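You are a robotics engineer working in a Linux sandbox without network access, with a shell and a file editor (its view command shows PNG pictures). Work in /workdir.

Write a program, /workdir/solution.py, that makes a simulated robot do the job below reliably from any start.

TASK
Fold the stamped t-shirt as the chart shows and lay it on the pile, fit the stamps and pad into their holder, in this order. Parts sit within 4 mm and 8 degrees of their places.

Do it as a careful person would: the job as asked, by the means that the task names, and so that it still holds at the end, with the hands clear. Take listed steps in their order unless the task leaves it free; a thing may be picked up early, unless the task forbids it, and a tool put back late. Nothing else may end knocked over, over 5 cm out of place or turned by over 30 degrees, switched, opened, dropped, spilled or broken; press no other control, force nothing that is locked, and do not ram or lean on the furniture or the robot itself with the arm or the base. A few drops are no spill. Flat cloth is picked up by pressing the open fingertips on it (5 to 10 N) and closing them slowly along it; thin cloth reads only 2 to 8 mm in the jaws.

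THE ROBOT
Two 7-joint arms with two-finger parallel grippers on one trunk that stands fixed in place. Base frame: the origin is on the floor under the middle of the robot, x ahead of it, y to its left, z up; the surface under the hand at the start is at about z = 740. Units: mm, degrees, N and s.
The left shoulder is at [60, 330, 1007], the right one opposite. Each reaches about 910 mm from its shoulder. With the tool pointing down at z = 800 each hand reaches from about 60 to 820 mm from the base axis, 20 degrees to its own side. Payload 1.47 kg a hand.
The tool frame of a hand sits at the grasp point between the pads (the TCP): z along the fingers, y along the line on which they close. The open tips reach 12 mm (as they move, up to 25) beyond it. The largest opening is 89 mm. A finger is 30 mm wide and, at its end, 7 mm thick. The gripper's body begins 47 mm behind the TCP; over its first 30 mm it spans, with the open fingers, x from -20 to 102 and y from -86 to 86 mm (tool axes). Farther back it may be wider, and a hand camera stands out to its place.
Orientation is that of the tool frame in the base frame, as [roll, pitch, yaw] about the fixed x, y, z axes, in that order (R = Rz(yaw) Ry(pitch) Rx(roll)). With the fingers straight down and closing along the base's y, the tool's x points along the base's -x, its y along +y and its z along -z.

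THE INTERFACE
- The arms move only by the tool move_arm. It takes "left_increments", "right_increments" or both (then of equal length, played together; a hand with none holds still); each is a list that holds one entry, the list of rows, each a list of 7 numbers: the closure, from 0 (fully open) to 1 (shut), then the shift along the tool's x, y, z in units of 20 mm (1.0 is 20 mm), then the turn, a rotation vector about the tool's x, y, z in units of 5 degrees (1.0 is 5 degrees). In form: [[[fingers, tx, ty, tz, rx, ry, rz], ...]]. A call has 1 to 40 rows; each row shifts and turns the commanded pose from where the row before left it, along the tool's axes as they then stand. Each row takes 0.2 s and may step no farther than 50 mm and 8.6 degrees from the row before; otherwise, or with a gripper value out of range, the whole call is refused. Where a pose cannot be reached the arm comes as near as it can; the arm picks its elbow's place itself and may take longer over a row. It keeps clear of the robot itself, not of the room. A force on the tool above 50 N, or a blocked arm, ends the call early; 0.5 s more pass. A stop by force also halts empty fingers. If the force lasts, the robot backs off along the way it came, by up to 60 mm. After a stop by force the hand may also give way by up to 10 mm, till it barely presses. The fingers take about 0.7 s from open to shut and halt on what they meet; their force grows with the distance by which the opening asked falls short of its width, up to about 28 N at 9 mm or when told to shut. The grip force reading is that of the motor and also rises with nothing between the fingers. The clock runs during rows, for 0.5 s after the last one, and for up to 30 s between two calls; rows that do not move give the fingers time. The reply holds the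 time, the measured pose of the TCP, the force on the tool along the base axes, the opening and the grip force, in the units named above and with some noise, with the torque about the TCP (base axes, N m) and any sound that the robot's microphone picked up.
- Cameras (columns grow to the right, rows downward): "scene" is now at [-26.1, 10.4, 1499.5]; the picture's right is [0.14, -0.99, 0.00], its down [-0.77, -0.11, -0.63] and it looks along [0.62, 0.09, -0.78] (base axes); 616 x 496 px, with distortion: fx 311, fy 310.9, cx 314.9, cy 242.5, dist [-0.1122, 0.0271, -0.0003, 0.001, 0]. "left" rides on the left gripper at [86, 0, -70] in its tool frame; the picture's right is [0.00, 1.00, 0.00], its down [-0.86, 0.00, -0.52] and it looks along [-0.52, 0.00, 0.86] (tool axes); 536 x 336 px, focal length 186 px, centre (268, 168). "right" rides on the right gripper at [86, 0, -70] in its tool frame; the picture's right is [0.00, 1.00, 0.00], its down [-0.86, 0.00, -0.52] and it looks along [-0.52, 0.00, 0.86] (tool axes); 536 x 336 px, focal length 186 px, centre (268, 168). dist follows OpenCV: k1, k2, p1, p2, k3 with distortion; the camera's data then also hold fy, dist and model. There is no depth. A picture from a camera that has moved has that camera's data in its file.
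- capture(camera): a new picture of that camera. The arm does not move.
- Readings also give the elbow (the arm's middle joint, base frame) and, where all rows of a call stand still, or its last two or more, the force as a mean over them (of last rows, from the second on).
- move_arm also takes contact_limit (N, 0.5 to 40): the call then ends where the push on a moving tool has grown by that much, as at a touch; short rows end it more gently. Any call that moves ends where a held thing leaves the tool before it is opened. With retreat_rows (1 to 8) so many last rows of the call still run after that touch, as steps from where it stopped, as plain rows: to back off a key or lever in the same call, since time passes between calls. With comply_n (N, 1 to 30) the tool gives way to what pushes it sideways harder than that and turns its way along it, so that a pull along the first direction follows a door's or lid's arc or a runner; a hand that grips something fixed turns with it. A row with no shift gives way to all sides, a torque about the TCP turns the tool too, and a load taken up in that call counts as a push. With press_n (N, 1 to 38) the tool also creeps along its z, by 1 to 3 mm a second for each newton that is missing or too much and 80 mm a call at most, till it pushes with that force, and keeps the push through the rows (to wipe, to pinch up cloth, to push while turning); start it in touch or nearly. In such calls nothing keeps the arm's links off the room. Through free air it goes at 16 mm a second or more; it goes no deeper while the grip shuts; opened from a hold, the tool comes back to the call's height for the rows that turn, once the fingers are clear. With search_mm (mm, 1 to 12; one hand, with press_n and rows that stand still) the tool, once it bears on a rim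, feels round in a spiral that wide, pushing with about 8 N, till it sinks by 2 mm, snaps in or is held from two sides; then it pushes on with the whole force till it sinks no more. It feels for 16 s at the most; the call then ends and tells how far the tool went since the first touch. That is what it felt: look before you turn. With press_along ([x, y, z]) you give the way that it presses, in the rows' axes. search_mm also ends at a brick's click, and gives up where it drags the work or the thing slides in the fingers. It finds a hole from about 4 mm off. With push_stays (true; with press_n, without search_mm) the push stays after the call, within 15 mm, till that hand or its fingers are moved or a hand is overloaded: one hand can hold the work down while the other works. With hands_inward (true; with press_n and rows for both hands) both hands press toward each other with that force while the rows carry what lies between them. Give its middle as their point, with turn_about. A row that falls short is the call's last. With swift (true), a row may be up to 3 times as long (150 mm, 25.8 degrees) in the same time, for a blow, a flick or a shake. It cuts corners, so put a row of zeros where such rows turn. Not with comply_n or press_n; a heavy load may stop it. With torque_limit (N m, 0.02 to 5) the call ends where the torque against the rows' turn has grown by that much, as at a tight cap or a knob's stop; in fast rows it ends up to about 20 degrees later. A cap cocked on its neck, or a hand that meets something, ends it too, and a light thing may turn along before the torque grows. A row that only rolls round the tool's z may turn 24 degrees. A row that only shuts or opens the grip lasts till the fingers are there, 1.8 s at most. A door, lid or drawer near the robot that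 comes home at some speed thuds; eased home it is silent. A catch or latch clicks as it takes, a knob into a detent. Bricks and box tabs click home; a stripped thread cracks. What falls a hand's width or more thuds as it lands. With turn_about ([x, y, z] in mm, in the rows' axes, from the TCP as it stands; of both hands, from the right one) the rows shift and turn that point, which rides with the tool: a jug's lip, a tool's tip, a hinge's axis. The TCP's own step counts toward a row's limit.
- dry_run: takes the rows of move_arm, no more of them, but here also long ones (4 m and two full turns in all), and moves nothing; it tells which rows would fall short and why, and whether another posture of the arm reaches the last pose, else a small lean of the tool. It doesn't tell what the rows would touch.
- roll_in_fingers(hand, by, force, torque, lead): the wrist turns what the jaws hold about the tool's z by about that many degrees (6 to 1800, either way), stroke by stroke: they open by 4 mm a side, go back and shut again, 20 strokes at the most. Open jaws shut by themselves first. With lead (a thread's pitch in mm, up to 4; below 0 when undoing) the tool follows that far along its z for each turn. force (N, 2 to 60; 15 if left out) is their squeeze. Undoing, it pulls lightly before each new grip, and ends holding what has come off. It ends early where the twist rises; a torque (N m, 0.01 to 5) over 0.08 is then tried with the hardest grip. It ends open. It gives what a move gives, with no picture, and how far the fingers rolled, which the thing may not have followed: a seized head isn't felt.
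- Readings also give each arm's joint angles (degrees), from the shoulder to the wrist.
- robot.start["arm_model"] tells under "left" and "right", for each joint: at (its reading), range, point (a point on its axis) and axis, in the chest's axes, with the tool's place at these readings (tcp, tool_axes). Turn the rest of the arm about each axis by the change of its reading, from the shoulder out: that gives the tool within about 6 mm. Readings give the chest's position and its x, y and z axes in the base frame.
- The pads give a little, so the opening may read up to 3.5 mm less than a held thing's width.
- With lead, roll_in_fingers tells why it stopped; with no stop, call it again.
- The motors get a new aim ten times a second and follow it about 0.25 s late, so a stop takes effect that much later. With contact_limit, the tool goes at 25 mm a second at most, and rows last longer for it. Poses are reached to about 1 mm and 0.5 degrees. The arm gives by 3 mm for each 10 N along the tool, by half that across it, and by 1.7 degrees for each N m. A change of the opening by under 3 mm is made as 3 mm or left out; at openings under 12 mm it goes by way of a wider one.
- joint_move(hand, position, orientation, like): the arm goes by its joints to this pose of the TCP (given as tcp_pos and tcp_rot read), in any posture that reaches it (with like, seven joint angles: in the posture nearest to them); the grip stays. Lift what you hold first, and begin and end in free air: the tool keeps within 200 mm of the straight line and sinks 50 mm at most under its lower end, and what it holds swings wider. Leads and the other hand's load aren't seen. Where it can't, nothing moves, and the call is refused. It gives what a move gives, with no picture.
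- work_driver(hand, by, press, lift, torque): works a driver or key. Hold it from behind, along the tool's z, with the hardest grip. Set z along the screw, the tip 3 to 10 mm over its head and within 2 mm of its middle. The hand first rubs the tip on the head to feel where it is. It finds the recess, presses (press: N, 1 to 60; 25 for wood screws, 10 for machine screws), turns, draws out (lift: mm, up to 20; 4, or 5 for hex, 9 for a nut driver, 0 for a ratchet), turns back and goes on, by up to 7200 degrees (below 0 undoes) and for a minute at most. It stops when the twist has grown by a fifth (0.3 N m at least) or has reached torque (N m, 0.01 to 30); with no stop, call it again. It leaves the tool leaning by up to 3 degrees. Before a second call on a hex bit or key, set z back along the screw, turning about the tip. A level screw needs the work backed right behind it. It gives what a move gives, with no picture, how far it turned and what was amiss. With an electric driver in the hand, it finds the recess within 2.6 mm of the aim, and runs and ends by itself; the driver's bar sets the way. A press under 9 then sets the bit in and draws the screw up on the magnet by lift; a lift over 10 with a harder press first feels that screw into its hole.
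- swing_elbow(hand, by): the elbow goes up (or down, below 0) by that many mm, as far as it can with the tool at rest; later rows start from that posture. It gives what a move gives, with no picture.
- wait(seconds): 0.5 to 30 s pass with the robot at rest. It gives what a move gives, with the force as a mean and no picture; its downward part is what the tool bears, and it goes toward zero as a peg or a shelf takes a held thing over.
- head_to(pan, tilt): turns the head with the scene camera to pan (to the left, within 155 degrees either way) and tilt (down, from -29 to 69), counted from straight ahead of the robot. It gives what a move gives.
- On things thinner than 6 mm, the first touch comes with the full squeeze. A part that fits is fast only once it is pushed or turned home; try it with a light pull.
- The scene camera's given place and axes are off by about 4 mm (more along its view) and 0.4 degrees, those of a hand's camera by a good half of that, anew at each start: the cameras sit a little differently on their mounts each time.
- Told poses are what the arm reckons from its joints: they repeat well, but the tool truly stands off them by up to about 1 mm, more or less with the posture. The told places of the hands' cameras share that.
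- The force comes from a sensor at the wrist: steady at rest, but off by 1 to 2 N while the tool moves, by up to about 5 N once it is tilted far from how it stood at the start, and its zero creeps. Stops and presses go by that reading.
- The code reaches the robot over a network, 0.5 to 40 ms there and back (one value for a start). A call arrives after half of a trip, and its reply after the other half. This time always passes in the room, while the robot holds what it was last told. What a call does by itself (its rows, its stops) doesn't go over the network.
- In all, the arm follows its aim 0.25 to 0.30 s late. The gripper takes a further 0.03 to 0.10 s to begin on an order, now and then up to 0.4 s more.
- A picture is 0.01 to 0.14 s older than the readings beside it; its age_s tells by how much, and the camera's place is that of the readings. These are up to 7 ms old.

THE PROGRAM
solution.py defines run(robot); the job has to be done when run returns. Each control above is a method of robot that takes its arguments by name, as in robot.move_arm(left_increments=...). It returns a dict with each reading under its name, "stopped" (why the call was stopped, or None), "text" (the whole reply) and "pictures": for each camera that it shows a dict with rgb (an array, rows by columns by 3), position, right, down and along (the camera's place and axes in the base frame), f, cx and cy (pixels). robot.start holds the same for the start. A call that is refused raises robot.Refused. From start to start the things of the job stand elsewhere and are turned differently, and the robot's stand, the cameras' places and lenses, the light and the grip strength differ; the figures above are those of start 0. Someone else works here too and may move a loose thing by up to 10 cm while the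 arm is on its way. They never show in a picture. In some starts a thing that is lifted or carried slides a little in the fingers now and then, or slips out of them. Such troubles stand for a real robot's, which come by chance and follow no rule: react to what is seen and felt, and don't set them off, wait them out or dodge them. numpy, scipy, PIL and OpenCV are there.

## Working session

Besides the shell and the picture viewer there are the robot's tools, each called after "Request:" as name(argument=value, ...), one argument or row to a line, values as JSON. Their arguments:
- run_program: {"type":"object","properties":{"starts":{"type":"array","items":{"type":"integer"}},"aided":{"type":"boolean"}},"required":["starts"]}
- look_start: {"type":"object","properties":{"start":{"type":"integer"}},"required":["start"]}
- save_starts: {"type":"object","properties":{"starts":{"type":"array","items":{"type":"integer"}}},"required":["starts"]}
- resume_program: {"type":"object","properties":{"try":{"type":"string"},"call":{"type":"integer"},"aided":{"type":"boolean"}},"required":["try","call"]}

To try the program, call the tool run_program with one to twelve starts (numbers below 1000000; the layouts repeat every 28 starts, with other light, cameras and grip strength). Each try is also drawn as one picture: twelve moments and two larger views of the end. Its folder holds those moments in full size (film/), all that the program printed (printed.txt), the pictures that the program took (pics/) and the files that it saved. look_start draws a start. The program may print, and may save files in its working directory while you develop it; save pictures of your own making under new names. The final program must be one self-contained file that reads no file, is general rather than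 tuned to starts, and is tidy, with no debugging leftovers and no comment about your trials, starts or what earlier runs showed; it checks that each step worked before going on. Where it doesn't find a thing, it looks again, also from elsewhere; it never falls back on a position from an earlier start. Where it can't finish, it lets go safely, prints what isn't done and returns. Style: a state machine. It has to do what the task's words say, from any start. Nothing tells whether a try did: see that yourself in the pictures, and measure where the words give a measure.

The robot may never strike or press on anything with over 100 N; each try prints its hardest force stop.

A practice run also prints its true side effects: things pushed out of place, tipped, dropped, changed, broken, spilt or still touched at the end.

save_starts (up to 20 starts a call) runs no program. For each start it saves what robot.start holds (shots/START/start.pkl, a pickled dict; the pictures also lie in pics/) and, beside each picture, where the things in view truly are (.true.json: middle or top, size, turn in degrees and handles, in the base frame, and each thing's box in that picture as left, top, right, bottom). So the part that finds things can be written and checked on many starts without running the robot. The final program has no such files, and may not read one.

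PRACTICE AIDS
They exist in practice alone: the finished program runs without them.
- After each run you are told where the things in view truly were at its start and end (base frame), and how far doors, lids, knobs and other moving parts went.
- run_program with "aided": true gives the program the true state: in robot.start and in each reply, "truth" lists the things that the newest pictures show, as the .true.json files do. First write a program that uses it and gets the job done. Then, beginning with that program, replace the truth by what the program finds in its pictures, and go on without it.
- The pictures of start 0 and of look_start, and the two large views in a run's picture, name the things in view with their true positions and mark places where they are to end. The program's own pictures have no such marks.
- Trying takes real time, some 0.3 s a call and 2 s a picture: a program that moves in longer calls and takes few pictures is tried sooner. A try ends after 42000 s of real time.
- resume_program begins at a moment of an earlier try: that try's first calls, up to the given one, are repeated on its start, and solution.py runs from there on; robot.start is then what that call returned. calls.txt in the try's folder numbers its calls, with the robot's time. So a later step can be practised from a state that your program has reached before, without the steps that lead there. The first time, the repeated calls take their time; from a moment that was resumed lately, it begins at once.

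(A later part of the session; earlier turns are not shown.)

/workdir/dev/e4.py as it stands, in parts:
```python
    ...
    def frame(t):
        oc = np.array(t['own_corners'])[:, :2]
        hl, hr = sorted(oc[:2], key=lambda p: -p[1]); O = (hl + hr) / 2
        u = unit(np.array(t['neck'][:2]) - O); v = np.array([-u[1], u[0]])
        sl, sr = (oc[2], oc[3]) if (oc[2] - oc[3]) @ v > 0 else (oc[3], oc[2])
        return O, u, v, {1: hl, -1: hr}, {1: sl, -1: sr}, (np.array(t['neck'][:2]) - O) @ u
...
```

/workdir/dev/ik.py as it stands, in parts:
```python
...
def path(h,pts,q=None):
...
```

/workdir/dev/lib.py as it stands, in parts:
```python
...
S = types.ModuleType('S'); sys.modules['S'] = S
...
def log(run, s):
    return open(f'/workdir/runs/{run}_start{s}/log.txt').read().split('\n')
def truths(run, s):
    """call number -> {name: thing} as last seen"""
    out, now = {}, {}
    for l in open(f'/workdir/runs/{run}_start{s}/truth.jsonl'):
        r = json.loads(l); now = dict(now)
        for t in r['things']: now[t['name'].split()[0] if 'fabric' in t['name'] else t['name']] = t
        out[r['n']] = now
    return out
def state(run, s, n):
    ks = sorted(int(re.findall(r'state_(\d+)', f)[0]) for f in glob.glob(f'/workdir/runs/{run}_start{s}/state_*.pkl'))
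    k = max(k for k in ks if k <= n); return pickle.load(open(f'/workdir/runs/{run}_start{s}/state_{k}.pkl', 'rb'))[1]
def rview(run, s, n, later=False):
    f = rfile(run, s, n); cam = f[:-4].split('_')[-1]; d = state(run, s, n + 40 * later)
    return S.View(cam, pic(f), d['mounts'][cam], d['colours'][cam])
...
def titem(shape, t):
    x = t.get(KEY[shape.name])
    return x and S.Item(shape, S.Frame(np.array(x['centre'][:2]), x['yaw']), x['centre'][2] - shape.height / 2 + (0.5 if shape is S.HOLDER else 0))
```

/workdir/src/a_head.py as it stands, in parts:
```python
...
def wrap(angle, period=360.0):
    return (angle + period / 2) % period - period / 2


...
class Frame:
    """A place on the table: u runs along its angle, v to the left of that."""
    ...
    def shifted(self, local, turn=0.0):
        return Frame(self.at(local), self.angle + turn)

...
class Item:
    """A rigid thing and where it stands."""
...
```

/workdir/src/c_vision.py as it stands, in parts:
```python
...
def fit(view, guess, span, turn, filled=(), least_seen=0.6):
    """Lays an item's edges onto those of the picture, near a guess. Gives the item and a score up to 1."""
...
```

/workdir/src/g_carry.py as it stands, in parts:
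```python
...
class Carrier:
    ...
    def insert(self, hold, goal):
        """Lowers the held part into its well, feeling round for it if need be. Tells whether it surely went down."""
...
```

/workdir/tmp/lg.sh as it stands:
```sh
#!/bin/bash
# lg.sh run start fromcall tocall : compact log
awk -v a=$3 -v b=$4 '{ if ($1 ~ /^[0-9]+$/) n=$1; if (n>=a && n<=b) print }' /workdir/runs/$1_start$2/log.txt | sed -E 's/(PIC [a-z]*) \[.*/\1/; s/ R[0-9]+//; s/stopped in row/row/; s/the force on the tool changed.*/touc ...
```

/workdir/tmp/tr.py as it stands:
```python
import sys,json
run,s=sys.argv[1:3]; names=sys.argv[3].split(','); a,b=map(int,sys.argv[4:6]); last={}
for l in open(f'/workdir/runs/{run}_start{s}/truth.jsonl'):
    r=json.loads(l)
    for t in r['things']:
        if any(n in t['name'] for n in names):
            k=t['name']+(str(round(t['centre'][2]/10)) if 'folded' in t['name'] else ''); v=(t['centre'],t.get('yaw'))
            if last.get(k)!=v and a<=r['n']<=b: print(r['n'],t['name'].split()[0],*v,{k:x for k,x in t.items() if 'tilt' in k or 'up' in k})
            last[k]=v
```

```bash
cd /workdir; tmp/lg.sh 014 362 96 109 170; echo; tmp/lg.sh 014 338 56 100 130 | grep -vE 'travel|joint_move'; python3 tmp/tr.py 014 338 fabric,holder 40 260
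```

```text
96 release 7 t158 l[634, 148, 829] j[21, -15, -63] o29.6 F[0, 0, 0] r[633, -267, 829] j[25, -16, -74] o30.0 F[0, 0, 0] 
== FLATTEN call 96 t 158
97 travel<rest 13 t161 l[171, 730, 906] j[-20, -3, -70] o29.6 F[0, 0, 0] r[169, -729, 904] j[-13, -2, -82] o30.0 F[0, 0, 0] 
98 look_toward PIC scene
  .. tips [([651, -291], -50, 0.28), ([648, 154], 54, 0.31), ([358, -264], -131, 0.35), ([314, 32], 147, 0.36), ([561, 119], 144, 0.36)]
  .. hem (329.4,-116.5,8.2)
99 travel<pinch 13 t165 l[316, 17, 832] j[47, -1, -31] o39.6 F[0, 0, 0] r[359, -250, 834] j[31, 17, -96] o40.0 F[0, 0, 0] 
100 pinch 2 t166 l[316, 17, 773] j[42, -18, -18] o40.0 F[0, 0, 0] r[358, -252, 774] j[35, 9, -90] o40.0 F[0, 0, 0] 
101 pinch 10 t168 l[334, 18, 767] j[39, -22, -18] o2.8 F[-2, 0, 7] r[378, -248, 767] j[35, 2, -85] o2.8 F[-2, 0, 6] 
102 abreast move_arm REFUSED the controller broke the call off; the robot may have moved
103 abreast wait t177 
!! TROUBLE move_arm was refused: the controller broke the call off; the robot may have moved
104 let_go 1 t178 l[305, 76, 802] j[50, 7, -48] o18.8 F[0, 0, 0] 
105 let_go 1 t180 r[305, -194, 803] j[40, 26, -79] o18.8 F[0, 0, 0] 
106 let_go 4 t181 l[304, 76, 874] j[43, 18, -57] o18.8 F[0, 0, 0] r[304, -195, 874] j[34, 25, -81] o18.8 F[0, 0, 0] 
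107 let_go 3 t182 l[304, 76, 874] j[43, 18, -57] o60.0 F[0, 0, 0] r[304, -195, 874] j[34, 25, -81] o59.6 F[0, 0, -1] 
== FLATTEN call 107 t 182
108 travel<rest 12 t186 l[172, 730, 905] j[-16, -2, -41] o60.0 F[0, 0, 0] r[169, -729, 904] j[-8, -1, -60] o59.6 F[0, 0, 0] 
109 look_toward PIC scene
  .. hem (263.6,-58.5,-0.0)
== FOLD_SIDES call 109 t 186

56 sight<carry PIC left
  .. sight hexagon(820.1,247.1,-11.8)
== CLEAR call 56 t 87
  .. plan ('ink(443.5,134.1,88.0)', 'ink(420.0,344.0,88.0)', 'left', 270.0, 0)
58 sight<approach PIC left
  .. sight ink(442.5,133.0,88.1)
59 carry 4 t93 l[443, 132, 792] j[27, -10, 123] o88.4 F[0, 0, 0] 
60 carry 1 t94 l[442, 134, 769] j[26, -13, 125] o88.4 F[0, 0, 0] 
61 grip<carry 1 t96 l[442, 134, 769] j[26, -13, 124] o70.0 F[0, 0, 0] 
62 carry 3 t97 l[442, 132, 822] j[28, -6, 120] o70.0 F[0, 0, -1] 
63 carry 7 t99 l[431, 316, 821] j[16, 2, 89] o0.0 F[0, 0, 0] STOP row 6 (left hand): the held thing left the tool
!! TROUBLE row 6 (left hand): the held thing left the tool
64 let_go 1 t100 l[431, 316, 821] j[16, 2, 89] o16.1 F[0, 0, 0] 
65 let_go 3 t101 l[431, 316, 874] j[15, 4, 87] o16.1 F[0, -1, 0] r[172, -724, 906] j[18, 3, -97] o88.9 F[0, 0, 0] 
66 let_go 3 t102 l[431, 316, 874] j[15, 4, 87] o60.5 F[0, 0, 0] r[172, -724, 906] j[18, 3, -97] o60.1 F[0, 0, 0] 
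== CLEAR call 66 t 102
68 close_view<labels_about PIC left
70 close_view<find_parts PIC left
  .. name_part None
72 close_view<find_parts PIC left
  .. name_part None
74 close_view<find_parts PIC left
  .. name_part None
76 look_toward<overview head_to t115 
77 look_toward<overview PIC scene
79 close_view<find_parts PIC left
81 close_view<find_parts PIC left
  .. name_part None
83 close_view<find_parts PIC left
  .. name_part None
85 close_view<labels_about PIC left
87 close_view<find_parts PIC left
89 close_view<labels_about PIC left
91 close_view<find_parts PIC left
  .. name_part None
93 close_view<find_parts PIC left
  .. name_part None
95 close_view<labels_about PIC left
97 close_view<labels_about PIC left
99 close_view<labels_about PIC left
40 stamp [660.0, 296.0, 748.0] 180.0 {'tilt': 0}
48 hexagon [666.0, 101.0, 754.0] 109.0 {'tilt': 0}
49 hexagon [667.0, 101.0, 806.0] 109.0 {'tilt': 0}
50 hexagon [821.0, 248.0, 805.0] 108.0 {'tilt': 1}
51 hexagon [821.0, 248.0, 774.0] 109.0 {'tilt': 0}
52 hexagon [820.0, 246.0, 754.0] 108.0 {'tilt': 0}
53 hexagon [820.0, 247.0, 754.0] 109.0 {'tilt': 0}
61 fabric [442.0, 133.0, 751.0] 88.0 {'tilt': 0}
62 fabric [442.0, 132.0, 804.0] 88.0 {'tilt': 1}
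63 round [469.0, 272.0, 754.0] 99.0 {'tilt': 0}
63 fabric [432.0, 223.0, 764.0] 79.0 {'tilt': 90}
131 oblong [537.0, -36.0, 806.0] -1.0 {'tilt': 0}
132 oblong [387.0, 262.0, 805.0] -1.0 {'tilt': 0}
133 oblong [389.0, 264.0, 776.0] -1.0 {'tilt': 21}
133 fabric [432.0, 220.0, 764.0] 83.0 {'tilt': 90}
134 oblong [388.0, 264.0, 762.0] -1.0 {'tilt': 21}
135 oblong [388.0, 268.0, 754.0] 0.0 {'tilt': 0}
135 fabric [432.0, 220.0, 764.0] 82.0 {'tilt': 90}
195 square [475.0, -43.0, 754.0] -52.0 {'tilt': 0}
196 square [475.0, -43.0, 806.0] -51.0 {'tilt': 0}
197 square [454.0, 343.0, 805.0] -52.0 {'tilt': 0}
198 square [450.0, 343.0, 774.0] -52.0 {'tilt': 0}
199 square [452.0, 344.0, 754.0] -52.0 {'tilt': 0}
200 square [452.0, 343.0, 754.0] -52.0 {'tilt': 0}
```

```bash
cd /workdir; tmp/lg.sh 014 360 245 362 120 | grep -E 'lower|==|!!|sight|plan|name_part' | grep -E '\.\.|==|!!' | tr '\n' ' ' | sed 's/  \.\. //g; s/lower //g' | cut -c1-1500; echo; python3 tmp/tr.py 014 360 fabric,holder 215 460; for s in 336 337 339 341 350 354 362; do echo $s $(awk '/== FIT/{f=1} f' runs/014_start$s/log.txt | grep -E '\.\. (lower|plan)|!!' | sed -E "s/.*plan \('([a-z]*).*'(left|right)', ([0-9.]*), (-?[0-9]*)\)/| \1 \2 \4:/; s/.*lower//" | tr '\n' ' '); done
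```

```text
== FIT call 245 t 448 plan ('round(675.9,232.3,64.6)', 'round(618.9,-180.0,31.4)', 'left', 240.0, -16) sight round(675.4,232.7,64.6) 3.5 3.3 3.4 3.4 3.2 3.4 3.3 3.2 3.2 2.8 3.0 2.9 3.1 3.1 sight round(617.6,-182.9,31.4) == FIT call 302 t 514 plan ('oblong(356.5,315.0,76.6)', 'oblong(699.5,-203.8,31.6)', 'right', 180.0, -8) sight oblong(356.8,315.5,76.7) 3.9 3.7 3.8 3.7 3.6 3.4 3.8 3.7 3.4 3.7 3.4 3.7 3.4 3.5 sight oblong(700.8,-203.1,31.3) == FIT call 358 t 580 plan ('ink(371.8,393.0,172.0)', 'ink(735.7,-150.3,31.0)', 'right', 180.0, -24) !! TROUBLE the ink pad is not where it was 

222 square [372.0, 228.0, 754.0] -6.0 {'tilt': 0}
223 square [372.0, 228.0, 807.0] -6.0 {'tilt': 0}
224 square [691.0, -190.0, 822.0] -59.0 {'tilt': 0}
226 square [669.0, -150.0, 808.0] -59.0 {'tilt': 0}
227 square [668.0, -150.0, 787.0] -59.0 {'tilt': 0}
228 stamp [685.0, -178.0, 751.0] 31.0 {'tilt': 2}
228 square [669.0, -150.0, 765.0] -59.0 {'tilt': 0}
229 stamp [685.0, -178.0, 752.0] 31.0 {'tilt': 2}
229 square [669.0, -150.0, 767.0] -59.0 {'tilt': 0}
230 stamp [683.0, -177.0, 752.0] 31.0 {'tilt': 2}
230 square [667.0, -149.0, 768.0] -59.0 {'tilt': 0}
231 stamp [683.0, -177.0, 751.0] 31.0 {'tilt': 2}
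231 square [667.0, -149.0, 766.0] -59.0 {'tilt': 0}
232 stamp [683.0, -177.0, 752.0] 31.0 {'tilt': 2}
232 square [667.0, -149.0, 767.0] -59.0 {'tilt': 0}
233 stamp [685.0, -176.0, 752.0] 31.0 {'tilt': 2}
233 square [671.0, -150.0, 768.0] -59.0 {'tilt': 0}
234 stamp [685.0, -176.0, 751.0] 31.0 {'tilt': 2}
234 square [670.0, -150.0, 765.0] -59.0 {'tilt': 0}
235 stamp [685.0, -176.0, 752.0] 31.0 {'tilt': 2}
235 square [670.0, -150.0, 767.0] -59.0 {'tilt': 0}
236 stamp [685.0, -177.0, 752.0] 31.0 {'tilt': 3}
236 square [670.0, -152.0, 768.0] -59.0 {'tilt': 1}
237 stamp [685.0, -177.0, 751.0] 31.0 {'tilt': 2}
237 square [670.0, -151.0, 765.0] -59.0 {'tilt': 0}
238 stamp [685.0, -178.0, 752.0] 31.0 {'tilt': 2}
238 square [669.0, -151.0, 767.0] -59.0 {'tilt': 0}
239 square [668.0, -151.0, 768.0] -59.0 {'tilt': 0}
240 stamp [685.0, -177.0, 751.0] 31.0 {'tilt': 2}
240 square [668.0, -151.0, 765.0] -59.0 {'tilt': 0}
241 stamp [685.0, -178.0, 752.0] 31.0 {'tilt': 2}
241 square [668.0, -152.0, 767.0] -59.0 {'tilt': 0}
242 stamp [685.0, -176.0, 752.0] 31.0 {'tilt': 2}
242 square [669.0, -148.0, 768.0] -59.0 {'tilt': 0}
243 stamp [685.0, -175.0, 751.0] 31.0 {'tilt': 2}
243 square [670.0, -148.0, 765.0] -59.0 {'tilt': 0}
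244 stamp [685.0, -176.0, 752.0] 31.0 {'tilt': 2}
244 square [669.0, -148.0, 765.0] -59.0 {'tilt': 2}
254 round [677.0, 234.0, 754.0] -92.0 {'tilt': 0}
255 round [676.0, 234.0, 807.0] -92.0 {'tilt': 0}
256 round [559.0, -181.0, 810.0] -126.0 {'tilt': 1}
258 round [619.0, -182.0, 807.0] -125.0 {'tilt': 0}
259 round [619.0, -180.0, 787.0] -125.0 {'tilt': 0}
260 stamp [684.0, -177.0, 751.0] 32.0 {'tilt': 1}
260 round [618.0, -181.0, 766.0] -125.0 {'tilt': 1}
260 square [668.0, -149.0, 765.0] -59.0 {'tilt': 1}
261 stamp [684.0, -177.0, 752.0] 32.0 {'tilt': 2}
261 round [618.0, -181.0, 768.0] -125.0 {'tilt': 1}
262 stamp [685.0, -177.0, 751.0] 32.0 {'tilt': 2}
262 round [620.0, -182.0, 770.0] -125.0 {'tilt': 1}
262 square [669.0, -149.0, 765.0] -58.0 {'tilt': 2}
263 round [619.0, -182.0, 766.0] -125.0 {'tilt': 1}
263 square [669.0, -150.0, 765.0] -58.0 {'tilt': 1}
264 round [619.0, -182.0, 768.0] -125.0 {'tilt': 1}
264 square [669.0, -149.0, 765.0] -58.0 {'tilt': 2}
265 round [619.0, -182.0, 769.0] -125.0 {'tilt': 1}
265 square [669.0, -150.0, 765.0] -58.0 {'tilt': 2}
266 stamp [685.0, -178.0, 751.0] 32.0 {'tilt': 1}
266 round [619.0, -183.0, 766.0] -125.0 {'tilt': 1}
267 round [619.0, -183.0, 768.0] -125.0 {'tilt': 1}
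268 stamp [683.0, -178.0, 751.0] 32.0 {'tilt': 2}
268 round [617.0, -181.0, 769.0] -125.0 {'tilt': 1}
268 square [667.0, -150.0, 765.0] -58.0 {'tilt': 2}
269 round [617.0, -182.0, 766.0] -125.0 {'tilt': 2}
269 square [668.0, -150.0, 765.0] -58.0 {'tilt': 1}
270 stamp [682.0, -177.0, 751.0] 32.0 {'tilt': 2}
270 round [616.0, -181.0, 768.0] -125.0 {'tilt': 2}
270 square [667.0, -150.0, 765.0] -58.0 {'tilt': 2}
271 stamp [683.0, -177.0, 751.0] 31.0 {'tilt': 2}
271 round [618.0, -180.0, 769.0] -125.0 {'tilt': 1}
271 square [667.0, -149.0, 765.0] -59.0 {'tilt': 2}
272 stamp [684.0, -177.0, 751.0] 32.0 {'tilt': 1}
272 round [619.0, -181.0, 766.0] -125.0 {'tilt': 1}
272 square [668.0, -149.0, 765.0] -59.0 {'tilt': 1}
273 stamp [683.0, -176.0, 752.0] 31.0 {'tilt': 2}
273 round [619.0, -179.0, 768.0] -125.0 {'tilt': 1}
274 stamp [684.0, -178.0, 751.0] 32.0 {'tilt': 2}
274 round [620.0, -183.0, 769.0] -125.0 {'tilt': 1}
274 square [668.0, -150.0, 766.0] -58.0 {'tilt': 2}
275 stamp [686.0, -179.0, 751.0] 32.0 {'tilt': 1}
275 round [621.0, -183.0, 766.0] -125.0 {'tilt': 2}
275 square [670.0, -151.0, 765.0] -58.0 {'tilt': 1}
276 round [620.0, -183.0, 768.0] -125.0 {'tilt': 1}
277 stamp [682.0, -178.0, 751.0] 32.0 {'tilt': 2}
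277 round [616.0, -183.0, 769.0] -125.0 {'tilt': 1}
277 square [667.0, -151.0, 766.0] -58.0 {'tilt': 2}
278 stamp [683.0, -179.0, 751.0] 32.0 {'tilt': 1}
278 round [617.0, -183.0, 766.0] -125.0 {'tilt': 1}
278 square [668.0, -151.0, 765.0] -58.0 {'tilt': 1}
279 round [617.0, -183.0, 768.0] -125.0 {'tilt': 1}
280 stamp [682.0, -177.0, 751.0] 31.0 {'tilt': 2}
280 round [616.0, -179.0, 769.0] -125.0 {'tilt': 1}
280 square [667.0, -149.0, 765.0] -59.0 {'tilt': 2}
281 round [616.0, -180.0, 766.0] -125.0 {'tilt': 1}
281 square [667.0, -150.0, 765.0] -59.0 {'tilt': 1}
282 round [616.0, -179.0, 768.0] -125.0 {'tilt': 1}
282 square [667.0, -149.0, 765.0] -59.0 {'tilt': 2}
283 stamp [684.0, -176.0, 751.0] 31.0 {'tilt': 2}
283 round [620.0, -179.0, 769.0] -125.0 {'tilt': 1}
283 square [669.0, -148.0, 765.0] -59.0 {'tilt': 2}
284 stamp [686.0, -177.0, 751.0] 31.0 {'tilt': 1}
284 round [621.0, -179.0, 766.0] -125.0 {'tilt': 1}
284 square [671.0, -149.0, 765.0] -59.0 {'tilt': 1}
285 round [621.0, -179.0, 768.0] -125.0 {'tilt': 1}
286 stamp [687.0, -177.0, 751.0] 31.0 {'tilt': 2}
286 round [622.0, -181.0, 770.0] -125.0 {'tilt': 1}
286 square [672.0, -150.0, 765.0] -59.0 {'tilt': 2}
287 round [622.0, -182.0, 766.0] -125.0 {'tilt': 1}
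287 square [671.0, -150.0, 765.0] -59.0 {'tilt': 1}
288 stamp [686.0, -177.0, 751.0] 31.0 {'tilt': 2}
288 round [621.0, -181.0, 768.0] -125.0 {'tilt': 1}
289 stamp [685.0, -179.0, 751.0] 32.0 {'tilt': 2}
289 round [619.0, -185.0, 769.0] -125.0 {'tilt': 1}
289 square [669.0, -152.0, 766.0] -58.0 {'tilt': 2}
290 round [619.0, -185.0, 766.0] -125.0 {'tilt': 1}
290 square [669.0, -152.0, 765.0] -58.0 {'tilt': 2}
291 stamp [684.0, -179.0, 751.0] 32.0 {'tilt': 2}
291 round [618.0, -184.0, 767.0] -125.0 {'tilt': 1}
291 square [668.0, -152.0, 766.0] -58.0 {'tilt': 2}
292 stamp [681.0, -178.0, 751.0] 32.0 {'tilt': 1}
292 round [615.0, -182.0, 770.0] -125.0 {'tilt': 1}
292 square [666.0, -151.0, 765.0] -58.0 {'tilt': 1}
293 stamp [682.0, -179.0, 751.0] 32.0 {'tilt': 1}
293 round [615.0, -182.0, 766.0] -125.0 {'tilt': 1}
294 stamp [681.0, -178.0, 751.0] 31.0 {'tilt': 2}
294 round [615.0, -181.0, 767.0] -125.0 {'tilt': 1}
294 square [666.0, -151.0, 765.0] -59.0 {'tilt': 2}
295 stamp [682.0, -177.0, 751.0] 31.0 {'tilt': 2}
295 round [618.0, -179.0, 770.0] -125.0 {'tilt': 1}
295 square [668.0, -149.0, 765.0] -59.0 {'tilt': 2}
296 stamp [684.0, -176.0, 751.0] 30.0 {'tilt': 1}
296 round [619.0, -178.0, 766.0] -125.0 {'tilt': 1}
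296 square [669.0, -148.0, 765.0] -60.0 {'tilt': 1}
297 stamp [683.0, -177.0, 751.0] 31.0 {'tilt': 2}
297 round [618.0, -181.0, 768.0] -125.0 {'tilt': 1}
297 square [668.0, -149.0, 765.0] -59.0 {'tilt': 2}
298 stamp [684.0, -178.0, 751.0] 31.0 {'tilt': 1}
298 round [618.0, -182.0, 766.0] -125.0 {'tilt': 1}
298 square [669.0, -151.0, 765.0] -59.0 {'tilt': 1}
299 round [619.0, -182.0, 766.0] -125.0 {'tilt': 2}
310 oblong [357.0, 315.0, 754.0] -103.0 {'tilt': 0}
311 oblong [355.0, 316.0, 805.0] -103.0 {'tilt': 0}
312 oblong [674.0, -157.0, 813.0] -148.0 {'tilt': 0}
314 oblong [700.0, -201.0, 806.0] -148.0 {'tilt': 1}
315 oblong [700.0, -202.0, 785.0] -149.0 {'tilt': 0}
316 stamp [685.0, -178.0, 751.0] 31.0 {'tilt': 2}
316 round [619.0, -183.0, 766.0] -125.0 {'tilt': 2}
316 square [670.0, -152.0, 766.0] -59.0 {'tilt': 2}
316 oblong [700.0, -201.0, 764.0] -149.0 {'tilt': 0}
317 square [670.0, -152.0, 766.0] -58.0 {'tilt': 2}
317 oblong [700.0, -201.0, 766.0] -149.0 {'tilt': 0}
318 stamp [686.0, -179.0, 751.0] 31.0 {'tilt': 2}
318 round [620.0, -184.0, 766.0] -126.0 {'tilt': 2}
318 square [671.0, -153.0, 766.0] -59.0 {'tilt': 2}
318 oblong [701.0, -203.0, 767.0] -149.0 {'tilt': 1}
319 stamp [686.0, -179.0, 751.0] 32.0 {'tilt': 2}
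319 round [621.0, -184.0, 766.0] -125.0 {'tilt': 2}
319 square [671.0, -153.0, 766.0] -58.0 {'tilt': 2}
319 oblong [701.0, -202.0, 764.0] -149.0 {'tilt': 1}
320 oblong [701.0, -202.0, 766.0] -149.0 {'tilt': 0}
321 stamp [686.0, -179.0, 751.0] 31.0 {'tilt': 2}
321 oblong [699.0, -203.0, 767.0] -149.0 {'tilt': 0}
322 round [620.0, -184.0, 766.0] -125.0 {'tilt': 2}
322 oblong [699.0, -203.0, 764.0] -149.0 {'tilt': 0}
323 stamp [685.0, -179.0, 751.0] 31.0 {'tilt': 2}
323 round [620.0, -185.0, 766.0] -125.0 {'tilt': 2}
323 oblong [699.0, -203.0, 766.0] -149.0 {'tilt': 0}
324 stamp [686.0, -178.0, 751.0] 31.0 {'tilt': 1}
324 round [620.0, -183.0, 766.0] -125.0 {'tilt': 1}
324 square [671.0, -152.0, 765.0] -59.0 {'tilt': 1}
324 oblong [700.0, -200.0, 767.0] -149.0 {'tilt': 0}
325 stamp [685.0, -178.0, 751.0] 32.0 {'tilt': 2}
325 square [670.0, -152.0, 766.0] -58.0 {'tilt': 2}
325 oblong [700.0, -200.0, 764.0] -149.0 {'tilt': 0}
326 stamp [685.0, -177.0, 751.0] 32.0 {'tilt': 1}
326 round [620.0, -182.0, 766.0] -125.0 {'tilt': 1}
326 square [670.0, -151.0, 765.0] -58.0 {'tilt': 1}
326 oblong [699.0, -200.0, 766.0] -149.0 {'tilt': 0}
327 stamp [687.0, -177.0, 751.0] 32.0 {'tilt': 1}
327 round [621.0, -182.0, 766.0] -125.0 {'tilt': 1}
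327 square [672.0, -151.0, 765.0] -58.0 {'tilt': 1}
327 oblong [702.0, -200.0, 768.0] -149.0 {'tilt': 0}
328 stamp [687.0, -178.0, 751.0] 32.0 {'tilt': 2}
328 round [621.0, -183.0, 766.0] -125.0 {'tilt': 2}
328 square [672.0, -152.0, 766.0] -58.0 {'tilt': 2}
328 oblong [702.0, -200.0, 764.0] -149.0 {'tilt': 0}
329 oblong [702.0, -200.0, 766.0] -149.0 {'tilt': 0}
330 stamp [686.0, -179.0, 751.0] 31.0 {'tilt': 2}
330 round [620.0, -184.0, 766.0] -125.0 {'tilt': 2}
330 square [671.0, -153.0, 766.0] -58.0 {'tilt': 2}
330 oblong [699.0, -203.0, 768.0] -149.0 {'tilt': 0}
331 round [621.0, -184.0, 766.0] -125.0 {'tilt': 2}
331 oblong [700.0, -203.0, 764.0] -149.0 {'tilt': 0}
332 stamp [685.0, -179.0, 751.0] 31.0 {'tilt': 2}
332 round [620.0, -184.0, 766.0] -125.0 {'tilt': 2}
332 oblong [699.0, -203.0, 766.0] -149.0 {'tilt': 0}
333 stamp [685.0, -178.0, 751.0] 31.0 {'tilt': 2}
333 round [620.0, -183.0, 766.0] -126.0 {'tilt': 2}
333 square [670.0, -152.0, 765.0] -59.0 {'tilt': 2}
333 oblong [698.0, -201.0, 767.0] -149.0 {'tilt': 0}
334 round [619.0, -183.0, 766.0] -125.0 {'tilt': 2}
334 square [670.0, -152.0, 766.0] -59.0 {'tilt': 2}
334 oblong [698.0, -201.0, 764.0] -149.0 {'tilt': 0}
335 oblong [697.0, -201.0, 766.0] -149.0 {'tilt': 0}
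336 stamp [686.0, -177.0, 751.0] 31.0 {'tilt': 1}
336 round [621.0, -181.0, 766.0] -125.0 {'tilt': 1}
336 square [671.0, -151.0, 765.0] -59.0 {'tilt': 1}
336 oblong [700.0, -199.0, 767.0] -149.0 {'tilt': 1}
337 stamp [688.0, -177.0, 751.0] 31.0 {'tilt': 2}
337 round [622.0, -182.0, 766.0] -125.0 {'tilt': 2}
337 square [673.0, -151.0, 766.0] -59.0 {'tilt': 2}
337 oblong [702.0, -199.0, 764.0] -149.0 {'tilt': 1}
338 stamp [687.0, -176.0, 751.0] 31.0 {'tilt': 1}
338 round [622.0, -181.0, 766.0] -125.0 {'tilt': 1}
338 square [673.0, -150.0, 765.0] -59.0 {'tilt': 1}
338 oblong [700.0, -199.0, 766.0] -149.0 {'tilt': 1}
339 stamp [688.0, -178.0, 751.0] 31.0 {'tilt': 2}
339 round [623.0, -183.0, 766.0] -125.0 {'tilt': 2}
339 square [674.0, -152.0, 765.0] -59.0 {'tilt': 2}
339 oblong [703.0, -202.0, 767.0] -149.0 {'tilt': 0}
340 square [674.0, -152.0, 766.0] -59.0 {'tilt': 2}
340 oblong [703.0, -202.0, 764.0] -149.0 {'tilt': 0}
341 oblong [703.0, -202.0, 766.0] -149.0 {'tilt': 0}
342 stamp [687.0, -180.0, 751.0] 31.0 {'tilt': 2}
342 round [622.0, -185.0, 766.0] -125.0 {'tilt': 2}
342 square [673.0, -154.0, 766.0] -59.0 {'tilt': 2}
342 oblong [701.0, -204.0, 767.0] -148.0 {'tilt': 0}
343 stamp [689.0, -180.0, 751.0] 31.0 {'tilt': 2}
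343 round [624.0, -185.0, 766.0] -125.0 {'tilt': 2}
343 square [674.0, -154.0, 766.0] -59.0 {'tilt': 2}
343 oblong [703.0, -204.0, 764.0] -149.0 {'tilt': 0}
344 stamp [688.0, -180.0, 751.0] 31.0 {'tilt': 2}
344 round [623.0, -185.0, 766.0] -125.0 {'tilt': 2}
344 square [673.0, -155.0, 766.0] -59.0 {'tilt': 2}
344 oblong [701.0, -205.0, 766.0] -149.0 {'tilt': 0}
345 stamp [684.0, -180.0, 751.0] 31.0 {'tilt': 2}
345 round [619.0, -185.0, 766.0] -126.0 {'tilt': 2}
345 square [670.0, -155.0, 766.0] -59.0 {'tilt': 2}
345 oblong [697.0, -203.0, 767.0] -149.0 {'tilt': 0}
346 round [620.0, -185.0, 766.0] -126.0 {'tilt': 2}
346 oblong [697.0, -203.0, 764.0] -149.0 {'tilt': 0}
347 round [619.0, -185.0, 766.0] -125.0 {'tilt': 2}
347 square [669.0, -155.0, 766.0] -59.0 {'tilt': 2}
347 oblong [697.0, -203.0, 766.0] -149.0 {'tilt': 0}
348 stamp [684.0, -177.0, 751.0] 32.0 {'tilt': 1}
348 round [619.0, -182.0, 766.0] -125.0 {'tilt': 1}
348 square [669.0, -151.0, 765.0] -58.0 {'tilt': 1}
348 oblong [699.0, -198.0, 767.0] -148.0 {'tilt': 0}
349 stamp [684.0, -176.0, 751.0] 32.0 {'tilt': 2}
349 round [619.0, -181.0, 766.0] -125.0 {'tilt': 2}
349 oblong [699.0, -198.0, 764.0] -149.0 {'tilt': 1}
350 square [669.0, -150.0, 765.0] -58.0 {'tilt': 2}
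350 oblong [698.0, -198.0, 766.0] -149.0 {'tilt': 1}
351 stamp [687.0, -176.0, 751.0] 32.0 {'tilt': 1}
351 round [622.0, -181.0, 766.0] -125.0 {'tilt': 1}
351 square [672.0, -150.0, 765.0] -58.0 {'tilt': 1}
351 oblong [703.0, -199.0, 767.0] -149.0 {'tilt': 0}
352 stamp [689.0, -176.0, 751.0] 32.0 {'tilt': 2}
352 round [624.0, -182.0, 766.0] -125.0 {'tilt': 2}
352 square [674.0, -151.0, 766.0] -58.0 {'tilt': 2}
352 oblong [703.0, -200.0, 764.0] -149.0 {'tilt': 1}
353 stamp [687.0, -178.0, 751.0] 31.0 {'tilt': 2}
353 round [622.0, -183.0, 766.0] -125.0 {'tilt': 2}
353 square [672.0, -152.0, 766.0] -59.0 {'tilt': 2}
353 oblong [700.0, -201.0, 766.0] -149.0 {'tilt': 0}
354 round [623.0, -182.0, 765.0] -125.0 {'tilt': 2}
354 square [673.0, -152.0, 765.0] -59.0 {'tilt': 2}
354 oblong [701.0, -201.0, 764.0] -149.0 {'tilt': 0}
355 round [623.0, -182.0, 766.0] -125.0 {'tilt': 2}
355 square [673.0, -152.0, 766.0] -59.0 {'tilt': 2}
355 oblong [701.0, -201.0, 763.0] -149.0 {'tilt': 2}
378 hexagon [754.0, 235.0, 754.0] -178.0 {'tilt': 0}
379 hexagon [754.0, 235.0, 805.0] -178.0 {'tilt': 0}
380 hexagon [691.0, 105.0, 806.0] -179.0 {'tilt': 0}
381 hexagon [691.0, 103.0, 773.0] -179.0 {'tilt': 0}
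382 hexagon [692.0, 103.0, 754.0] -179.0 {'tilt': 0}
391 stamp [688.0, -178.0, 751.0] 31.0 {'tilt': 2}
391 round [623.0, -182.0, 765.0] -125.0 {'tilt': 2}
391 square [673.0, -152.0, 765.0] -59.0 {'tilt': 2}
392 round [623.0, -183.0, 766.0] -125.0 {'tilt': 2}
392 square [673.0, -152.0, 766.0] -59.0 {'tilt': 2}
397 square [673.0, -152.0, 766.0] -58.0 {'tilt': 2}
398 round [622.0, -184.0, 806.0] -125.0 {'tilt': 3}
398 square [673.0, -153.0, 766.0] -58.0 {'tilt': 2}
398 oblong [701.0, -201.0, 764.0] -149.0 {'tilt': 2}
399 round [665.0, -182.0, 821.0] -124.0 {'tilt': 2}
401 round [621.0, -183.0, 808.0] -124.0 {'tilt': 2}
402 round [620.0, -186.0, 786.0] -124.0 {'tilt': 2}
403 stamp [688.0, -178.0, 751.0] 32.0 {'tilt': 2}
403 round [620.0, -184.0, 774.0] -125.0 {'tilt': 3}
403 oblong [701.0, -201.0, 763.0] -149.0 {'tilt': 2}
404 round [621.0, -185.0, 776.0] -125.0 {'tilt': 3}
404 oblong [701.0, -202.0, 763.0] -149.0 {'tilt': 2}
405 round [619.0, -184.0, 777.0] -125.0 {'tilt': 3}
406 stamp [688.0, -178.0, 751.0] 31.0 {'tilt': 2}
406 round [619.0, -184.0, 774.0] -125.0 {'tilt': 4}
406 square [673.0, -153.0, 765.0] -59.0 {'tilt': 2}
406 oblong [701.0, -201.0, 763.0] -149.0 {'tilt': 2}
407 stamp [688.0, -179.0, 751.0] 32.0 {'tilt': 2}
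407 round [619.0, -185.0, 776.0] -125.0 {'tilt': 4}
407 square [673.0, -153.0, 766.0] -58.0 {'tilt': 2}
407 oblong [701.0, -202.0, 763.0] -148.0 {'tilt': 2}
408 round [620.0, -183.0, 777.0] -125.0 {'tilt': 4}
409 stamp [688.0, -178.0, 751.0] 32.0 {'tilt': 2}
409 round [620.0, -182.0, 774.0] -125.0 {'tilt': 4}
409 square [673.0, -153.0, 765.0] -58.0 {'tilt': 2}
410 stamp [688.0, -179.0, 751.0] 32.0 {'tilt': 2}
410 round [620.0, -183.0, 776.0] -125.0 {'tilt': 4}
410 square [673.0, -153.0, 766.0] -58.0 {'tilt': 2}
411 round [622.0, -184.0, 777.0] -125.0 {'tilt': 4}
412 stamp [687.0, -179.0, 751.0] 32.0 {'tilt': 2}
412 round [622.0, -184.0, 766.0] -125.0 {'tilt': 4}
412 square [673.0, -153.0, 765.0] -58.0 {'tilt': 2}
413 round [622.0, -184.0, 766.0] -122.0 {'tilt': 2}
413 square [673.0, -153.0, 766.0] -58.0 {'tilt': 2}
420 stamp [688.0, -179.0, 751.0] 32.0 {'tilt': 2}
420 round [623.0, -184.0, 766.0] -122.0 {'tilt': 2}
420 oblong [702.0, -202.0, 763.0] -148.0 {'tilt': 2}
421 square [673.0, -154.0, 766.0] -58.0 {'tilt': 2}
440 hexagon [692.0, 102.0, 754.0] -179.0 {'tilt': 0}
441 hexagon [691.0, 103.0, 805.0] -179.0 {'tilt': 0}
442 hexagon [622.0, -185.0, 808.0] 93.0 {'tilt': 0}
444 hexagon [656.0, -234.0, 807.0] 92.0 {'tilt': 0}
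445 hexagon [655.0, -235.0, 786.0] 92.0 {'tilt': 0}
446 round [623.0, -185.0, 766.0] -122.0 {'tilt': 2}
446 hexagon [656.0, -235.0, 764.0] 92.0 {'tilt': 0}
446 oblong [703.0, -203.0, 763.0] -148.0 {'tilt': 2}
447 hexagon [656.0, -236.0, 763.0] 92.0 {'tilt': 2}
452 round [624.0, -185.0, 765.0] -122.0 {'tilt': 2}
452 square [673.0, -154.0, 765.0] -58.0 {'tilt': 2}
452 hexagon [655.0, -235.0, 763.0] 92.0 {'tilt': 2}
452 oblong [703.0, -202.0, 763.0] -148.0 {'tilt': 2}
453 round [623.0, -185.0, 766.0] -122.0 {'tilt': 2}
453 square [673.0, -154.0, 766.0] -58.0 {'tilt': 2}
453 hexagon [655.0, -236.0, 763.0] 92.0 {'tilt': 2}
453 oblong [703.0, -203.0, 763.0] -148.0 {'tilt': 2}
457 stamp [688.0, -179.0, 750.0] 32.0 {'tilt': 1}
457 round [624.0, -184.0, 765.0] -122.0 {'tilt': 1}
457 square [673.0, -153.0, 764.0] -58.0 {'tilt': 1}
457 hexagon [656.0, -235.0, 765.0] 92.0 {'tilt': 1}
457 oblong [703.0, -202.0, 764.0] -148.0 {'tilt': 1}
458 stamp [688.0, -179.0, 751.0] 32.0 {'tilt': 1}
458 round [624.0, -184.0, 765.0] -121.0 {'tilt': 1}
458 square [672.0, -153.0, 768.0] -57.0 {'tilt': 15}
459 stamp [687.0, -180.0, 751.0] 32.0 {'tilt': 2}
459 round [621.0, -187.0, 794.0] -121.0 {'tilt': 1}
459 square [671.0, -155.0, 770.0] -58.0 {'tilt': 16}
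459 hexagon [655.0, -236.0, 763.0] 92.0 {'tilt': 2}
459 oblong [702.0, -203.0, 763.0] -148.0 {'tilt': 2}
460 round [647.0, -223.0, 816.0] -120.0 {'tilt': 1}
336 | hexagon left 0: 9.0 7.9 9.1 8.9 0.1 | round left 0: -0.2 | ink left -8: -0.5 | oblong left 0: 0.1 | square left 0: 0.6
337 | ink left 0: 8.8 9.5 9.5 9.5 9.5 0.4 | round left 0: 0.3 | oblong left 0: 0.1 | square left 0: 0.4 | hexagon left 0: 0.0
339 | square left 0: 4.3 4.3 4.1 4.0 4.0 3.9 3.6 3.7 3.9 3.5 3.7 3.3 3.3 3.1 | ink left 0: 1.4 | hexagon left 0: 0.5 | oblong left 0: 0.6 | round left 0: -0.2
341 | square left 0: -0.5 | ink left 0: 8.8 9.2 9.1 9.5 -0.2 | round left 0: 0.0 | oblong left 0: 0.2 | hexagon right 0: 0.2
350 | square left 0: !! TROUBLE the square stamp is not squarely in the fingers | ink left 0: -0.1 | oblong left -8: 0.2 | round left -8: -0.1 | hexagon left -16: 0.9 | square left 0: -0.4
354 | ink left 0: 8.7 7.6 8.4 8.5 8.4 8.1 8.4 8.6 8.4 8.7 8.1 8.5 8.5 7.8 | round left 0: 0.2 | square left 0: 0.4 | oblong left 0: -0.2 | hexagon left 0: 0.0
362 | ink left 0: 8.8 8.9 8.6 -0.2 | round left 0: -0.9 | oblong left -16: -0.2 | square left 0: 9.0 8.9 8.9 8.7 9.0 8.8 8.9 8.6 8.9 8.9 8.7 8.7 8.6 8.4 | hexagon left 0: !! TROUBLE the hexagon stamp is not squarely in the fingers | square left 0: 2.0 | hexagon left 0: -0.2
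```

```bash
cd /workdir
cat > tmp/t11.py <<'EOF'
import sys; sys.path.insert(0,'/workdir/dev')
from lib import *
run=sys.argv[1]; SH={p.name.split()[0]:p for p in S.PARTS}
for s in sys.argv[2:]:
    L=log(run,s); T=truths(run,s); out=[]; n=0; first=False
    for l in L:
        if l[:1].isdigit(): n=int(l.split()[0])
        if '.. plan' in l and "'" in l: shape=SH[re.findall(r"'([a-z]+)\(",l)[0]]; hand=re.findall("'(left|right)', ([0-9.]*), (-?[0-9]*)",l)[0]
        if 'insert' in l and 'PIC' in l: first=True; pn=n
        if '.. lower' in l and first:
            first=False; t=T[n-1]; h=titem(S.HOLDER,t); p=titem(shape,t); w=h.frame.shifted(shape.well)
            ln=[x for x in L if x.startswith(f'{n-1} ')][0]; tcp=np.array(eval(re.findall(r'[lr](\[[^]]*\])',ln)[0]))
            d=state(run,s,pn); v=rview(run,s,pn); hs=S.Item(S.HOLDER,S.Frame(d['holder'][1],d['holder'][2])); filled={x for x in S.PARTS if x.name in d['fitted']}
            f,sc=S.fit(v,hs,4,2,filled,0.2)
            out.append(f"{shape.name[:3]}{hand[0][0]}{hand[2]} {l.split()[-1]} off{np.round(p.frame.origin-w.origin).astype(int)} a{S.wrap(p.frame.angle-w.angle,shape.period)*(shape is not S.ROUND):.0f} est{np.round(f.frame.shifted(shape.well).origin-w.origin,1)} {S.wrap(f.frame.angle-w.angle):.1f} sc{sc:.2f}")
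    print(s,' | '.join(out))
EOF
python3 tmp/t11.py 014 336 337 341 354 362
```

```text
Traceback (most recent call last):
  File "/workdir/tmp/t11.py", line 8, in <module>
    if '.. plan' in l and "'" in l: shape=SH[re.findall(r"'([a-z]+)\(",l)[0]]; hand=re.findall("'(left|right)', ([0-9.]*), (-?[0-9]*)",l)[0]
                                          ~~^^^^^^^^^^^^^^^^^^^^^^^^^^^^^^^^^
KeyError: 'holder'
```

```bash
cd /workdir; sed -i "s/for p in S.PARTS}/for p in (*S.PARTS,S.HOLDER)}/" tmp/t11.py; python3 tmp/t11.py 014 336 337 341 354 362
```

```text
336 hexl0 9.0 off[-1  2] a1 est[-0.3 -0.4] 0.4 sc0.45 | roul0 -0.2 off[-2  1] a0 est[-1.   0.9] 0.1 sc0.49 | inkl-8 -0.5 off[0 1] a1 est[-1.2  1. ] 0.2 sc0.44 | obll0 0.1 off[-1  1] a0 est[-0.9  0.5] 0.4 sc0.46 | squl0 0.6 off[-1  1] a1 est[-0.4  0.6] 0.7 sc0.49
337 inkl0 8.8 off[-1  2] a0 est[-0.5  1.7] -0.6 sc0.43 | roul0 0.3 off[0 0] a0 est[0.1 0.1] 0.0 sc0.39 | obll0 0.1 off[ 0 -1] a-1 est[-0.4  0.7] -0.2 sc0.46 | squl0 0.4 off[-2  0] a0 est[-0.4  0.2] -0.1 sc0.42 | hexl0 0.0 off[0 1] a0 est[0.4 1.1] -0.2 sc0.49
341 squl0 -0.5 off[0 0] a0 est[-1.4 -1.6] -0.1 sc0.39 | inkl0 8.8 off[-2  1] a0 est[-1.2 -1.4] -0.2 sc0.44 | roul0 0.0 off[-1  0] a-0 est[-0.9 -1.6] 0.0 sc0.40 | obll0 0.2 off[0 0] a0 est[-0.6 -2. ] 0.0 sc0.41 | hexr0 0.2 off[1 0] a0 est[ 1.5 -0.9] -0.4 sc0.45
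354 inkl0 8.7 off[-2  0] a0 est[-0.8  0.4] -0.2 sc0.41 | roul0 0.2 off[0 1] a-0 est[-0.3  1.1] 0.2 sc0.38 | squl0 0.4 off[0 2] a0 est[0.8 0.1] 0.3 sc0.43 | obll0 -0.2 off[0 0] a1 est[-0.1  0.2] 0.6 sc0.41 | hexl0 0.0 off[-1  2] a0 est[0.3 0.2] 0.5 sc0.42
362 inkl0 8.8 off[0 1] a0 est[ 0.5 -0.6] 0.3 sc0.38 | roul0 -0.9 off[0 2] a-0 est[ 0.2 -0.3] 0.4 sc0.39 | obll-16 -0.2 off[-1 -1] a1 est[-0.3 -1.3] 0.6 sc0.40 | squl0 9.0 off[2 1] a-34 est[1.1 1. ] 0.7 sc0.38 | squl0 2.0 off[-1  0] a1 est[ 0.  -0.8] 0.6 sc0.39 | hexl0 -0.2 off[-1  1] a0 est[-1.1  1.8] 0.7 sc0.44
```

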